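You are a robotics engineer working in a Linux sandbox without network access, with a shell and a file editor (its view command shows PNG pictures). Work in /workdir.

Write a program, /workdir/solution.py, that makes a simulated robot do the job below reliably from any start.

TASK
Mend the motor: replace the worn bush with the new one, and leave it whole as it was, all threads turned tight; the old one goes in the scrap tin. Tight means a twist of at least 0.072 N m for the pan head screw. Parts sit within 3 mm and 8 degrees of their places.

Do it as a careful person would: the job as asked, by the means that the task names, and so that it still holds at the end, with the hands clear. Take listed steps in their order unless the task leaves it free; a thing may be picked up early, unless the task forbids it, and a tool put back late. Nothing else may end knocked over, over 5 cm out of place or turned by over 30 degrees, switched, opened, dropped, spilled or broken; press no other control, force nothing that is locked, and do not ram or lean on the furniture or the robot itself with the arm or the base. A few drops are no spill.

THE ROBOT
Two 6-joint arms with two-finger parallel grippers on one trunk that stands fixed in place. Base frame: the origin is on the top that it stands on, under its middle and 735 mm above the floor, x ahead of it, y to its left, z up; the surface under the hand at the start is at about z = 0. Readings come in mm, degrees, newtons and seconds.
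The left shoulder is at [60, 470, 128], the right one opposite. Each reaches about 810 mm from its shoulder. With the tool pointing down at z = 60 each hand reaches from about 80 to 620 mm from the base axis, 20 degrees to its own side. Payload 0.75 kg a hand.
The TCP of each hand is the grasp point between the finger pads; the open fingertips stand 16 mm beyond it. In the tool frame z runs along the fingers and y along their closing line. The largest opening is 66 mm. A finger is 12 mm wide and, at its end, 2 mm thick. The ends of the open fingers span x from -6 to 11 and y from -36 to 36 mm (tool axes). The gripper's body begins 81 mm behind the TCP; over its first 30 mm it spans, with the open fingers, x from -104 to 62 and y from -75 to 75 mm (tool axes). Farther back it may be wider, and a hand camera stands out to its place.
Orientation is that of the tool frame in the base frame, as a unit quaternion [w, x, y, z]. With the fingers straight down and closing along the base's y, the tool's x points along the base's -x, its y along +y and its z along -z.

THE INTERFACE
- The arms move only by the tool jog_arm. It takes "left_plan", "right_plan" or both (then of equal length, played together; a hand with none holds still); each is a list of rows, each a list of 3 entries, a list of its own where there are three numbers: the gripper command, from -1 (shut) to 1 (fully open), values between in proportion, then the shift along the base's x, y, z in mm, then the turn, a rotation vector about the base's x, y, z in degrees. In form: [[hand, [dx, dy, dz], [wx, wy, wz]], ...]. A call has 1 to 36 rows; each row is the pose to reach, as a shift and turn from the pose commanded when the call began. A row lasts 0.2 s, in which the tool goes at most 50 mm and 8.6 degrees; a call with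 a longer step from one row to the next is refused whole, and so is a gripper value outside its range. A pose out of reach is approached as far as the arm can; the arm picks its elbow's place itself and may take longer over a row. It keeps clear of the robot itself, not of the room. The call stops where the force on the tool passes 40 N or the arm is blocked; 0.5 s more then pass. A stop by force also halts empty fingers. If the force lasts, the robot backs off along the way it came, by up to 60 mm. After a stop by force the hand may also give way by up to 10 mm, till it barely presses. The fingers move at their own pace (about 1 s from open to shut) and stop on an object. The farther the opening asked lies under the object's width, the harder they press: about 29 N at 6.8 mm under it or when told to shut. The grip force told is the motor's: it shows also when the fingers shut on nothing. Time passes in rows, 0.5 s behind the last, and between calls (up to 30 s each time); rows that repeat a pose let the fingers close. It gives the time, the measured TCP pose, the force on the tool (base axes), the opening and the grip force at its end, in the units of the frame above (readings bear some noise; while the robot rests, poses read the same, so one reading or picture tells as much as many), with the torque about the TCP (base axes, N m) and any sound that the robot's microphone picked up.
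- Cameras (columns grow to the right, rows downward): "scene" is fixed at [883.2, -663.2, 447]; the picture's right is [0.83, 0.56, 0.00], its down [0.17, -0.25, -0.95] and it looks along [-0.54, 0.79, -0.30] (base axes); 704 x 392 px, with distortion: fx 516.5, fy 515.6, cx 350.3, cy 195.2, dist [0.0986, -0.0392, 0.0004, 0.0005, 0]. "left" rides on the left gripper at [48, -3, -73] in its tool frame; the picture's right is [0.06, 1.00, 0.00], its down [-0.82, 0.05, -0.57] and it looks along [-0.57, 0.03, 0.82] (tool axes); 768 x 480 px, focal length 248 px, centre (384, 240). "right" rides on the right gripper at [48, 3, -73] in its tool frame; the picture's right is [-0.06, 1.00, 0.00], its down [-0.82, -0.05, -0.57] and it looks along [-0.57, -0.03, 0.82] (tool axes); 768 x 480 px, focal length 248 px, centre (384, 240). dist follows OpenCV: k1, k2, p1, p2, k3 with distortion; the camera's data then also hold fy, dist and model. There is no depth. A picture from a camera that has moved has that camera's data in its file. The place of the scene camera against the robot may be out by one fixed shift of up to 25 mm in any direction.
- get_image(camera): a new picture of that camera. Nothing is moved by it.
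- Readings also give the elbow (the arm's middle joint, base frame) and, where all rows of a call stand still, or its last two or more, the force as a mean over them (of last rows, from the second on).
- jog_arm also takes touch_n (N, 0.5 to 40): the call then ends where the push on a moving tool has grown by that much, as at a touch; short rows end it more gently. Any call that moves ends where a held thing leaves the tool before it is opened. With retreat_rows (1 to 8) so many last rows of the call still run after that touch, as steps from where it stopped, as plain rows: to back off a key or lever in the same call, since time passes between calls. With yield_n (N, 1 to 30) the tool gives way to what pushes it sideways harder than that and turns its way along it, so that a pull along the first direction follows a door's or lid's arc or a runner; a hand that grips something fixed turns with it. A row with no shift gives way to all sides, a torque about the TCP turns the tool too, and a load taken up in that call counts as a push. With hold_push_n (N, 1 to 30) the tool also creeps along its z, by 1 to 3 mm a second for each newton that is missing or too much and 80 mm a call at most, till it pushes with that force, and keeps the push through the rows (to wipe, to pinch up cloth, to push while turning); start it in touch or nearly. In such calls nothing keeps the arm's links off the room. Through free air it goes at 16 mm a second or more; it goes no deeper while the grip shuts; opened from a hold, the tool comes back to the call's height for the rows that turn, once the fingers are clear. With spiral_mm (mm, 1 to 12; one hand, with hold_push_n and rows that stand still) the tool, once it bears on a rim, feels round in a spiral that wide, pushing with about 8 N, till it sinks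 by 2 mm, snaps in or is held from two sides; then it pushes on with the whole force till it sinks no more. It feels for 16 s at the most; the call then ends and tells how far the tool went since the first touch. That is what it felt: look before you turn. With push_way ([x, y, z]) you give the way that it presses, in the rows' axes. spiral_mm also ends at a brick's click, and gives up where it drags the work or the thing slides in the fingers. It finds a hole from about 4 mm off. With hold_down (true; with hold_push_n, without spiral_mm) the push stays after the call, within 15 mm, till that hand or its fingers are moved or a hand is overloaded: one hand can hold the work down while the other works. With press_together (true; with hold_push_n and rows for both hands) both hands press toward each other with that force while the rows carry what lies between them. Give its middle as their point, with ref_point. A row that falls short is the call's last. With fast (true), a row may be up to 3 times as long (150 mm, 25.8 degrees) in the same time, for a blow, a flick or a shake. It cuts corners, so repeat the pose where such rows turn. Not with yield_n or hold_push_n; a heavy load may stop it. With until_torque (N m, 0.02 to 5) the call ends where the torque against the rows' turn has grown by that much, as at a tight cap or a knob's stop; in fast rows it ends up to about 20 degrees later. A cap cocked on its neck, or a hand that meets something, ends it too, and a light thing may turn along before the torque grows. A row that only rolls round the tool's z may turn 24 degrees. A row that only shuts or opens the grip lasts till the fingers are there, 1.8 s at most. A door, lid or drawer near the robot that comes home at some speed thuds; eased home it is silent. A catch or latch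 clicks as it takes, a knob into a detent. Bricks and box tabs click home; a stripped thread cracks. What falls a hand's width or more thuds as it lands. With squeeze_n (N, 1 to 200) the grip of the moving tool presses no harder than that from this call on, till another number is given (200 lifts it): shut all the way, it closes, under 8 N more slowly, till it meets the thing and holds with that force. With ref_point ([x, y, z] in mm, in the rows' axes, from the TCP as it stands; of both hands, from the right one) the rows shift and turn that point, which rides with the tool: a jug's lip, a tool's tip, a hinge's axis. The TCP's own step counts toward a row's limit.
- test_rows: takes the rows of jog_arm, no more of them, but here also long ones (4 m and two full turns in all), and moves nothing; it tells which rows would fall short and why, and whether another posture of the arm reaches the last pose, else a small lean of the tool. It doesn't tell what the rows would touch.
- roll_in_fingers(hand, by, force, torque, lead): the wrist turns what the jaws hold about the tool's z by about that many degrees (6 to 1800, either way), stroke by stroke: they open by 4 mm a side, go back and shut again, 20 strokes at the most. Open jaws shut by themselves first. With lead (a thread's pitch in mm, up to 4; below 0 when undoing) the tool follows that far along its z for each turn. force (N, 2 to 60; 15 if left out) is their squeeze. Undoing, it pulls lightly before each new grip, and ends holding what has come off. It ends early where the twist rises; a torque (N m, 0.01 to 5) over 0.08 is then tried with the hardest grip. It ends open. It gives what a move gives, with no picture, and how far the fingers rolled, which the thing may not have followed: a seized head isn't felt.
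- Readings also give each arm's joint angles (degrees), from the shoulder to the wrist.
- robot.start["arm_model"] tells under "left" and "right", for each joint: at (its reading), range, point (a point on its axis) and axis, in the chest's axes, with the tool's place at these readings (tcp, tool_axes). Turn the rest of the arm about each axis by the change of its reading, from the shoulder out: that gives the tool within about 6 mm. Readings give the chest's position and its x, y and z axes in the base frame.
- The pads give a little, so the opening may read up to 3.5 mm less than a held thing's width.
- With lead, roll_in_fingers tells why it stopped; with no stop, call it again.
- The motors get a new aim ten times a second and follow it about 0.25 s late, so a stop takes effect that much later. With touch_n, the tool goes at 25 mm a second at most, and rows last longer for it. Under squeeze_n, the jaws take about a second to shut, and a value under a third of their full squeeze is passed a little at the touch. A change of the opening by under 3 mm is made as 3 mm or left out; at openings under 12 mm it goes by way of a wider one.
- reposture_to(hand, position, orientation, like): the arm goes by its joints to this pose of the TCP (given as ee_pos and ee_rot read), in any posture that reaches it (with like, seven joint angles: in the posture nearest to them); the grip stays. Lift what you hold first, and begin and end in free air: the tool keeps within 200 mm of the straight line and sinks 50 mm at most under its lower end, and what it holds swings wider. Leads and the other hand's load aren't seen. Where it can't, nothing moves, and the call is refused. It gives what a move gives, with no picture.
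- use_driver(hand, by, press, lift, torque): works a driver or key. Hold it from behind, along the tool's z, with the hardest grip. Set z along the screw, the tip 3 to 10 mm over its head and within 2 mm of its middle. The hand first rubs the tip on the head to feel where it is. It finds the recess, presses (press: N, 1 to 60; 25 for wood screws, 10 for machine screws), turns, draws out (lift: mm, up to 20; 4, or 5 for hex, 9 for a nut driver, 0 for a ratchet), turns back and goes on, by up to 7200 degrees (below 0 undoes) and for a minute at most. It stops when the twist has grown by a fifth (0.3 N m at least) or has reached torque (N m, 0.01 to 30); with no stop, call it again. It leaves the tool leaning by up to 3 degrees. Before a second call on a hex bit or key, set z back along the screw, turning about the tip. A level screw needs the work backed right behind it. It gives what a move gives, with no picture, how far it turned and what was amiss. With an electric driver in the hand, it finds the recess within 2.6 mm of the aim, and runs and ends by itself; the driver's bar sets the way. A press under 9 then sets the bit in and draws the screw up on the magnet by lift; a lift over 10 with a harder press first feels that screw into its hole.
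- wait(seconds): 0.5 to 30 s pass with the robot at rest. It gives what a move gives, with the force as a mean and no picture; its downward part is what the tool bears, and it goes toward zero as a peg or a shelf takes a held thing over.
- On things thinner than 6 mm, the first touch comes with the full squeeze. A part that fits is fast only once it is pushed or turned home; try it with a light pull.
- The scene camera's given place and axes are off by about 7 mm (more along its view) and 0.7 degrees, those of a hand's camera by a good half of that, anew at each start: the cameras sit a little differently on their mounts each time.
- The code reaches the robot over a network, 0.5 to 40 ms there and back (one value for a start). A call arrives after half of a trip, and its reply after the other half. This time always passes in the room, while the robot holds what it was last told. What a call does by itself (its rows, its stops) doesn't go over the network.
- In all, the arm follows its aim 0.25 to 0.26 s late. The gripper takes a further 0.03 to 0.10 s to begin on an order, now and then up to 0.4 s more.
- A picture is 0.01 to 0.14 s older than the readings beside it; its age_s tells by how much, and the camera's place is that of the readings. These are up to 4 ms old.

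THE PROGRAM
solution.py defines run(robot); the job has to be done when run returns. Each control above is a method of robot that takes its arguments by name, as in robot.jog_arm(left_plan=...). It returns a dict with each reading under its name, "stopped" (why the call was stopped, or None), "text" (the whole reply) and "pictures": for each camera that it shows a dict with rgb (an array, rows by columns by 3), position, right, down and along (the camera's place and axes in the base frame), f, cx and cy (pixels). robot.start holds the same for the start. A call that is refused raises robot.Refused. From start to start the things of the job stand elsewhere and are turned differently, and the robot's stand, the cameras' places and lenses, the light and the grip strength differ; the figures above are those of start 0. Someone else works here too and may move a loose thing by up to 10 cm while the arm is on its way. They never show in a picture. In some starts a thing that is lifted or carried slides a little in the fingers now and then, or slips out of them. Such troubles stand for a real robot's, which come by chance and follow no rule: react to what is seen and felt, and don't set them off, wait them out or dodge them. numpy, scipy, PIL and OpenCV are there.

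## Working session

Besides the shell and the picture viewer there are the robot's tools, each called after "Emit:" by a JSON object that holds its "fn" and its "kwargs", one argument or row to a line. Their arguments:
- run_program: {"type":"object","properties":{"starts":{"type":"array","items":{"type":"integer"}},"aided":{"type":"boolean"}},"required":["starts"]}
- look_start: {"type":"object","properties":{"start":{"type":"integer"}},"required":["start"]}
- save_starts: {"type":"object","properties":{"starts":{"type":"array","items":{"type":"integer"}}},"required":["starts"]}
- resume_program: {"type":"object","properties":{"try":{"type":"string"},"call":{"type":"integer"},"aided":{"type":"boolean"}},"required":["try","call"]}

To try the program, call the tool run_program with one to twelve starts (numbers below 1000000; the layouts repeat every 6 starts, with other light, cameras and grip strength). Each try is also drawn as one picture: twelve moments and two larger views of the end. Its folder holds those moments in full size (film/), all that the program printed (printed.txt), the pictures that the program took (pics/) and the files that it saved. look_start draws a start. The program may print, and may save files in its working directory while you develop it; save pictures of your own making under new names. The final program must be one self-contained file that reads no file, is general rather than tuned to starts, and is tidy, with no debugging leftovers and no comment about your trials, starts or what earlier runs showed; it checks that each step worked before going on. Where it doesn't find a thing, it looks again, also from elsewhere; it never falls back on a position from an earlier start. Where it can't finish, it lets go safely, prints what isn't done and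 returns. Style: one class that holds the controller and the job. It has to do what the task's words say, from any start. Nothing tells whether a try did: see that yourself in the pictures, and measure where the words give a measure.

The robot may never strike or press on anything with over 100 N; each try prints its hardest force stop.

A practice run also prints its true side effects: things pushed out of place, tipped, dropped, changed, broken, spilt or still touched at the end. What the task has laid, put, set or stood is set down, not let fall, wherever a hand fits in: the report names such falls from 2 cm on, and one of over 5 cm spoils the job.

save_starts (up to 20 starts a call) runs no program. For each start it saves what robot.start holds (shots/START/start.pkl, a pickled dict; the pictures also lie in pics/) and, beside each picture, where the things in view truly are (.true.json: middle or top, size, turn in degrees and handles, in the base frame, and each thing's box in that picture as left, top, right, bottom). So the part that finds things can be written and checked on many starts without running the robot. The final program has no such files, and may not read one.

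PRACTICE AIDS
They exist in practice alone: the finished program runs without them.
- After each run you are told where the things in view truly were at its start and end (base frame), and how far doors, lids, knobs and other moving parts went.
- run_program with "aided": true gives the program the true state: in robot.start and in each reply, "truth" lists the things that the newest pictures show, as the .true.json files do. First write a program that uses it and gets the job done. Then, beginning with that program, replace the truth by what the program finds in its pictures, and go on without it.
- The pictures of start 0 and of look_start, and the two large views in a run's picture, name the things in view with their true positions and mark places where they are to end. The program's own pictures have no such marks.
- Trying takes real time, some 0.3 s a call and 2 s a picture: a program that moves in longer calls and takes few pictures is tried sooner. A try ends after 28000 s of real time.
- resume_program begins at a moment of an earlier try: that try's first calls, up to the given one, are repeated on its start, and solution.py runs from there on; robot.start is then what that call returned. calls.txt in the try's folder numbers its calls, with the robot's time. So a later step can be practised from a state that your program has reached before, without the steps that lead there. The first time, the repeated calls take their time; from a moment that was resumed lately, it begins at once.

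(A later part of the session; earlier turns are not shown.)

```bash
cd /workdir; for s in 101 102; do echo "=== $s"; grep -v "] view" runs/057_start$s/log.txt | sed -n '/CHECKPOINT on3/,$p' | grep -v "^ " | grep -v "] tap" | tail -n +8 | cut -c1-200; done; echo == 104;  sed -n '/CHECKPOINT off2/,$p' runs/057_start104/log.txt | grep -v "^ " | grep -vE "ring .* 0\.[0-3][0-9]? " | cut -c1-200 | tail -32
```

```text
=== 101
[812 1370s] brought cap's boss [-1.71  0.27 -1.66]
[815 1378s] settled 0 [-0.46 -0.56 -0.85 -0.32 -0.19 -0.38]
[819 1380s] cap in hand [-0.01  0.01 -0.02] [-0.46  0.    0.1 ] 27
[822 1384s] cap in hand [-0.   -0.03  0.03] [0.38 0.07 0.04] 27
[822 1384s] heads [[-0.1, 0.5], [0.4, 0.4], [0.5, 0.4], [-0.6, -1.4]] [0.8  0.87 0.93 0.51]
[822 1384s] pattern [ 0.23  0.43 -0.09] [0.33 0.1  0.33 0.  ]
[827 1389s] settled 5 [-0.2  -0.41 -1.48  0.89 -0.41 -0.01]
[829 1390s] heights [8.25 4.25 7.25 4.5 ] [18.34 17.22 17.96 17.59] 1.0
[829 1390s] TRUE ([([427.0, -49.0, 121.0], 1)], [(128.0, 1), (127.0, 1), (128.0, 1), (128.0, 1)])
[842 1401s] heights [2.5  5.75 3.25 4.5 ] [5.86 2.7  4.5  4.06] 1.25
[842 1401s] TRUE ([([427.0, -49.0, 108.0], 1)], [(115.0, 0), (115.0, 0), (115.0, 0), (115.0, 0)])
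[842 1401s] VERDICT [-1.75 -0.8  -1.5  -0.69] [4.74 5.6  5.6  5.6 ]
[844 1403s] pressing 0.6 [-0.02  0.53  1.52] [0.9, 3.3, 2.2] 29.2
[845 1406s] pressing 1.0 [0.3  0.67 1.75] [2.3, 6.6, 2.2] 29.2
[846 1408s] pressing 1.4 [0.43 1.02 0.57] [4.8, 8.8, 0.8] 29.2
[847 1411s] Traceback (most recent call last):
<run_path>.Unfinished: the cap does not go home

[847 1411s] real 1783.87
=== 102
[797 1325s] brought cap's boss [-0.66 -0.53 -2.53]
[800 1332s] settled 0 [ 0.47 -1.22 -0.04 -0.52 -0.12 -0.38]
[804 1334s] cap in hand [0.01 0.06 0.01] [-0.27 -0.33  0.18] 25
[807 1338s] cap in hand [ 0.01  0.   -0.06] [0.12 0.07 0.04] 26
[807 1338s] heads [[-0.2, 1.6], [0.2, 1.8], [-0.1, 1.5], [0.4, -0.8]] [0.85 0.84 0.91 0.29]
[807 1338s] pattern [ 0.02  1.69 -0.15] [0.19 0.22 0.12 0.  ]
[809 1341s] settled 2 [ 0.44 -0.17 -0.36  0.21 -0.21 -0.02]
[811 1342s] heights [6.25 4.   5.75 4.5 ] [16.8  16.33 16.56 16.57] 0.25
[811 1342s] TRUE ([([430.0, -51.0, 120.0], 1)], [(127.0, 1), (126.0, 1), (127.0, 1), (127.0, 1)])
[820 1349s] heights [2.5  4.5  3.   3.75] [5.5  3.33 4.45 4.38] 0.25
[820 1349s] TRUE ([([430.0, -50.0, 108.0], 1)], [(115.0, 0), (115.0, 0), (115.0, 1), (115.0, 0)])
[820 1349s] VERDICT [-1.5  -1.17 -1.55 -0.87] [5.1 5.6 5.6 5.6]
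[822 1352s] pressing 0.6 [0.33 0.23 2.13] [4.5, 5.3, 1.0] 29.0
[823 1354s] pressing 1.0 [0.13 0.59 1.58] [2.4, 1.5, -0.2] 29.0
[824 1357s] pressing 1.4 [0.46 0.64 1.72] [1.4, 3.7, 0.9] 29.0
[825 1359s] Traceback (most recent call last):
<run_path>.Unfinished: the cap does not go home

[825 1359s] real 1716.1
== 104
[653 1216s] tin [393.36 251.53] [ 88. 108.] 9026.0
[658 1221s] view 47 left tip [340.2   50.81  73.31] gap 65.9
[661 1224s] settled 1 [ 0.83 -1.66  1.32 -0.39 -0.14  0.05]
[666 1229s] settled 4 [-0.29  0.53  0.33  0.2   0.06  0.01]
[669 1231s] view 48 left tip [345.11  45.71  25.33] gap 14.8
[669 1231s] took worn bush [ 7.68  0.   27.5 ] [ 7.69  0.1  27.5 ] 0.98 14.8 28.9
[670 1232s] brought worn bush [ 0.48 -0.81  2.77]
[671 1235s] brought worn bush [-0.17  1.16  0.28]
[673 1236s] view 49 left tip [396.24 250.88  71.61] gap 14.8
[673 1236s] over tin 0.9
[674 1239s] brought worn bush [-0.64 -0.19 -2.75]
[675 1240s] brought worn bush [-0.3   1.23 -2.39]
[676 1242s] set down worn bush [ 1.06  0.1  -0.1 ] [-3.7, 2.9, 9.7]
[684 1250s] view 50 left tip [404.71 234.64 192.82] gap 65.9
[684 1250s] tin [393.67 253.28] [ 88. 108.] 9156.0
[689 1255s] view 51 left tip [342.84  49.8   76.82] gap 65.9
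[689 1255s] ring worn bush [343.22  49.11  12.  ] 0.62 0.96 [0.1  0.07] -0.93
[691 1258s] settled 0 [ 0.21 -0.3   1.4   0.04  0.04  0.26]
[692 1259s] settled 0 [-0.71 -0.19  0.41 -0.14  0.15  0.15]
[695 1261s] view 52 left tip [345.55  47.16  23.75] gap 14.8
[695 1261s] took worn bush [ 6.38 -0.   26.28] [ 6.81 -0.11 26.14] 0.96 14.8 29.3
[696 1262s] brought worn bush [ 0.43 -0.45  3.65]
[697 1265s] brought worn bush [ 0.07 -0.07  0.06]
[699 1266s] view 53 left tip [396.3  251.72  70.28] gap 14.8
[699 1266s] over tin 0.86
[700 1269s] brought worn bush [-0.21  0.35 -0.81]
[701 1270s] brought worn bush [ 0.7  -0.95 -1.52]
[702 1272s] set down worn bush [1.31 0.76 0.11] [-1.8, 2.8, 11.1]
[704 1274s] Traceback (most recent call last):
<run_path>.Unfinished: the worn bush could not be put in the tin

[704 1274s] real 1707.6
```

```bash
cd /workdir && grep -v "] view" runs/057_start105/log.txt | sed -n '/CHECKPOINT on3/,$p' | grep -E "heads|VERDICT|TRUE|cap in hand|posts|pattern|Unfin" | cut -c1-170 | head -70; grep -E "calib|SURVEY" runs/057_start105/log.txt | tail -6 | cut -c1-200
```

```text
[842 1384s] posts 4 [ 0.18 -0.31 -0.3 ] [ 0.1  -0.16 -0.05  0.    0.06 -0.12 -0.11  0.27]
[854 1395s] cap in hand [-0.24  0.21 -0.13] [-0.59 -0.09 -0.06] 24
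[863 1410s] cap in hand [-0.03  0.04  0.13] [-0.35 -0.09 -0.05] 23
[866 1414s] cap in hand [ 0.07 -0.05 -0.07] [0.3  0.25 0.06] 24
[866 1414s] heads [[0.1, 0.4], [-0.3, -0.6], [0.4, 1.5], [-1.0, 1.5]] [0.71 0.91 0.71 0.27]
[866 1414s] pattern [0.01 0.23 0.57] [0.49 1.1  1.07 0.  ]
[870 1418s] TRUE ([([430.0, -50.0, 120.0], 1)], [(135.0, 50), None, (134.0, 80), (127.0, 1)])
[882 1428s] TRUE ([([429.0, -49.0, 109.0], 2)], [(124.0, 49), None, (123.0, 79), (116.0, 2)])
[882 1428s] VERDICT [ 2.   -0.66  3.    6.75] [4.11 5.6  5.47 4.4 ]
[885 1430s] cap in hand [-0.01  0.01 -0.02] [-0.   -0.03 -0.08] 24
[885 1430s] heads [[0.3, 0.5], [-0.3, -0.7], [0.5, 1.5], [1.1, 0.3]] [0.71 0.93 0.71 0.31]
[885 1430s] pattern [0.07 0.18 0.58] [0.57 1.1  1.05 0.  ]
[888 1433s] TRUE ([([429.0, -49.0, 120.0], 1)], [(135.0, 50), None, (135.0, 80), (128.0, 1)])
[901 1444s] TRUE ([([429.0, -50.0, 108.0], 1)], [(123.0, 50), None, (123.0, 78), (115.0, 1)])
[901 1444s] VERDICT [ 1.75 -1.69  1.82  6.5 ] [4.82 5.6  5.6  5.58]
[904 1446s] cap in hand [ 0.07  0.02 -0.07] [ 0.15 -0.41 -0.05] 25
[904 1446s] heads [[0.4, 0.6], [-0.3, -0.6], [0.4, 1.8], [1.4, -1.7]] [0.75 0.89 0.73 0.38]
[904 1446s] pattern [0.08 0.36 0.55] [0.52 1.2  1.17 0.  ]
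[906 1448s] TRUE ([([429.0, -50.0, 122.0], 1)], [(136.0, 51), None, (136.0, 80), (129.0, 1)])
[919 1459s] TRUE ([([429.0, -50.0, 111.0], 1)], [(126.0, 50), None, (125.0, 79), (118.0, 1)])
[919 1459s] VERDICT [ 1.25 -1.25  2.    5.5 ] [2.64 4.17 3.66 3.16]
[936 1482s] posts 4 [ 0.31  0.07 -0.06] [-0.08  0.03  0.05  0.1   0.16 -0.17 -0.13  0.04]
[950 1495s] cap in hand [-0.52 -0.2  -0.14] [-0.62  0.03  0.08] 25
[960 1507s] cap in hand [ 0.03 -0.01  0.04] [-0.05  0.07  0.13] 24
[963 1511s] cap in hand [-0.02  0.03 -0.04] [ 0.06 -0.15 -0.  ] 25
[963 1511s] heads [[0.9, 0.8], [-0.3, -0.5], [0.5, 1.4], [0.0, 1.3]] [0.73 0.98 0.75 0.31]
[963 1511s] pattern [0.22 0.32 0.44] [0.79 1.08 0.93 0.  ]
[966 1514s] TRUE ([([429.0, -50.0, 121.0], 1)], [(135.0, 51), None, (136.0, 80), (128.0, 1)])
[979 1525s] TRUE ([([428.0, -51.0, 109.0], 1)], [(124.0, 50), None, (124.0, 79), (116.0, 1)])
[979 1525s] VERDICT [2.5  0.25 3.   7.5 ] [3.78 5.38 4.62 4.53]
[982 1527s] cap in hand [ 0.05 -0.08  0.05] [0.05 0.17 0.16] 24
[982 1527s] heads [[0.8, 0.8], [-0.2, -0.5], [0.5, 1.5], [-0.0, -1.4]] [0.76 0.96 0.67 0.35]
[982 1527s] pattern [ 0.3   0.14 -0.13] [0.87 0.87 0.   0.  ]
[984 1529s] TRUE ([([429.0, -50.0, 122.0], 1)], [(136.0, 51), None, (136.0, 80), (128.0, 1)])
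[997 1540s] TRUE ([([428.0, -50.0, 109.0], 1)], [(124.0, 50), None, (124.0, 78), (116.0, 1)])
[997 1540s] VERDICT [2.   0.   2.75 7.5 ] [3.57 5.24 4.54 4.26]
[1000 1542s] cap in hand [-0.04 -0.    0.06] [-0.21  0.05  0.2 ] 24
[1000 1542s] heads [[1.1, 0.9], [-0.3, -0.5], [-1.1, 0.1], [-1.2, -1.6]] [0.76 0.95 0.73 0.27]
[1000 1542s] pattern [ 0.16  0.31 -0.44] [1.22 0.93 1.05 0.  ]
[1004 1546s] TRUE ([([428.0, -50.0, 119.0], 0)], [(133.0, 51), None, (133.0, 79), (126.0, 0)])
[1014 1554s] TRUE ([([429.0, -51.0, 109.0], 1)], [(124.0, 51), None, (124.0, 79), (116.0, 1)])
[1014 1554s] VERDICT [2.25 1.   3.25 8.25] [3.62 5.55 4.41 4.76]
[1031 1577s] posts 4 [-0.12 -0.02  0.  ] [-0.04 -0.    0.02  0.09  0.08 -0.12 -0.06  0.03]
[1044 1589s] cap in hand [0.92 1.08 0.14] [-0.41 -0.16  0.11] 24
[1054 1601s] cap in hand [-0.02 -0.    0.14] [-0.16  0.06  0.13] 23
[1057 1605s] cap in hand [ 0.    0.   -0.05] [ 0.05 -0.07  0.04] 20
[1057 1605s] heads [[1.0, 0.8], [-0.3, -0.6], [0.4, 2.0], [-0.2, -1.1]] [0.78 0.95 0.78 0.31]
[1057 1605s] pattern [0.21 0.48 0.59] [0.81 1.32 1.23 0.  ]
[1062 1610s] TRUE ([([429.0, -51.0, 118.0], 1)], [(133.0, 52), None, (133.0, 79), (125.0, 1)])
[1073 1619s] TRUE ([([429.0, -51.0, 109.0], 1)], [(125.0, 51), None, (124.0, 78), (116.0, 1)])
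[1073 1619s] VERDICT [2.25 0.46 3.   7.75] [3.56 5.6  4.54 4.66]
[1076 1621s] cap in hand [-0.01  0.01  0.07] [-0.05  0.06  0.1 ] 22
[1076 1621s] heads [[1.0, 0.8], [-0.3, -0.6], [0.4, 2.0], [-0.0, -1.4]] [0.78 0.93 0.76 0.29]
[1076 1621s] pattern [0.21 0.48 0.62] [0.81 1.33 1.25 0.  ]
[1079 1624s] TRUE ([([429.0, -51.0, 120.0], 1)], [(135.0, 52), None, (135.0, 79), (127.0, 1)])
[1091 1634s] TRUE ([([430.0, -49.0, 110.0], 1)], [(125.0, 51), None, (124.0, 79), (117.0, 1)])
[1091 1634s] VERDICT [2.25 0.   3.   7.5 ] [3.12 4.74 4.04 3.82]
[1094 1636s] cap in hand [ 0.04 -0.02 -0.05] [0.17 0.16 0.2 ] 23
[1094 1636s] heads [[1.0, 0.9], [-0.3, -0.5], [0.5, 2.1], [-0.2, -0.4]] [0.78 0.95 0.8  0.53]
[1094 1636s] pattern [0.22 0.5  0.66] [0.8  1.36 1.27 0.  ]
[1097 1638s] TRUE ([([429.0, -51.0, 121.0], 1)], [(136.0, 52), None, (136.0, 80), (128.0, 1)])
[1107 1647s] TRUE ([([429.0, -50.0, 110.0], 1)], [(125.0, 51), None, (125.0, 79), (117.0, 1)])
[1107 1647s] VERDICT [2.25 0.5  3.   7.5 ] [2.81 4.67 3.98 3.49]
[1124 1669s] posts 4 [-0.14 -0.35  0.04] [-0.02 -0.02 -0.05  0.12  0.07 -0.18 -0.01  0.08]
[1139 1684s] cap in hand [ 0.21  0.98 -0.38] [-0.4  -0.   -0.06] 25
[1149 1696s] cap in hand [0.02 0.02 0.26] [-0.3   0.12  0.16] 23
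[1152 1700s] cap in hand [-0.02  0.03 -0.15] [-0.06 -0.26  0.03] 22
[1152 1700s] heads [[0.4, 0.6], [-0.3, -0.6], [0.4, 1.8], [-0.5, -0.3]] [0.82 0.93 0.62 0.38]
[1152 1700s] pattern [ 0.07 -0.   -0.28] [0.66 0.66 0.   0.  ]
[1157 1704s] TRUE ([([429.0, -50.0, 120.0], 0)], [(134.0, 52), None, (135.0, 80), (127.0, 0)])
[29 38s] calib right [-0.01  0.52 -0.69 -2.73 -3.46  0.44 -0.23 -2.61 -4.68 -0.17  0.72  0.1 ] [449.54 -57.66 115.    -1.25] 1.74 0.24
[32 42s] calib right [-0.02  0.5  -0.64 -2.54 -3.55  0.14 -0.21 -2.62 -4.68 -0.18  0.71  0.1 ] [449.11 -56.94 115.    -0.95] 1.72 0.25
[35 44s] calib right [ 0.01  0.47 -0.6  -2.69 -3.51 -0.11 -0.22 -2.74 -4.67 -0.23  0.71  0.08] [449.26 -57.54 115.    -0.64] 1.52 0.27
[38 47s] calib right [-0.    0.47 -0.59 -2.65 -3.51 -0.14 -0.21 -2.77 -4.66 -0.24  0.7   0.07] [449.2  -57.52 115.    -0.63] 1.56 0.26
[67 86s] calib left [-0.    0.13 -0.    0.66 -1.07  1.79  3.01 -3.53 -8.6  -0.25  0.06  0.06] [432.2  -52.82 115.    -0.07] 2.54 0.28
[69 89s] SURVEY [0.75 1.41] [438.93 -48.07 115.     0.78]
```

```bash
cd /workdir && ls && ls dev runs | head -150
```

```text
L
__pycache__
dev
mk.sh
pics
runs
shots
solution.py
start0
dev:
__pycache__
an1.py
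an10.py
an11.py
an12.py
an13.py
an14.py
an15.py
an16.py
an17.py
an18.py
an19.py
an2.py
an20.py
an21.py
an22.py
an23.py
an24.py
an3.py
an30.py
an31.py
an32.py
an4.py
an5.py
an6.py
an7.py
an8.py
an9.py
base0.py
base1.py
core.py
core_v1.py
core_v2.py
core_v3.py
core_v4.py
core_v5.py
core_v6.py
core_v7.py
devtools.py
exp1.py
exp10.py
exp11.py
exp12.py
exp13.py
exp14.py
exp15.py
exp16.py
exp17.py
exp18.py
exp19.py
exp2.py
exp20.py
exp21.py
exp22.py
exp23.py
exp24.py
exp25.py
exp26.py
exp27.py
exp28.py
exp29.py
exp3.py
exp30.py
exp31.py
exp4.py
exp5.py
exp6.py
exp7.py
exp8.py
exp9.py
full.py
kin.py
view.py
vis.py

runs:
002_start0
003_start0
004_start0
006_start0
006_start1
006_start2
007_start0
008_start0
009_start0
010_start0
011_start0
012_start1
012_start12
012_start20
012_start8
013_start0
014_start0
014_start1
014_start2
015_start0
016_start0
017_start0
018_start0
019_start0
020_start0
021_start0
022_start0
023_start0
024_start0
025_start0
026_start0
027_start0
028_start0
029_start0
030_start0
031_start0
032_start0
033_start0
034_start1
034_start10
034_start12
034_start2
034_start22
034_start3
034_start4
034_start5
034_start6
034_start7
034_start8
034_start9
035_start3
036_start3
037_start1
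037_start10
037_start3
037_start8
038_start3
039_start3
040_start3
041_start1
041_start10
041_start3
041_start8
042_start3
043_start3
044_start3
045_start3
046_start3
047_start3
048_start3
049_start3
050_start32
050_start33
```

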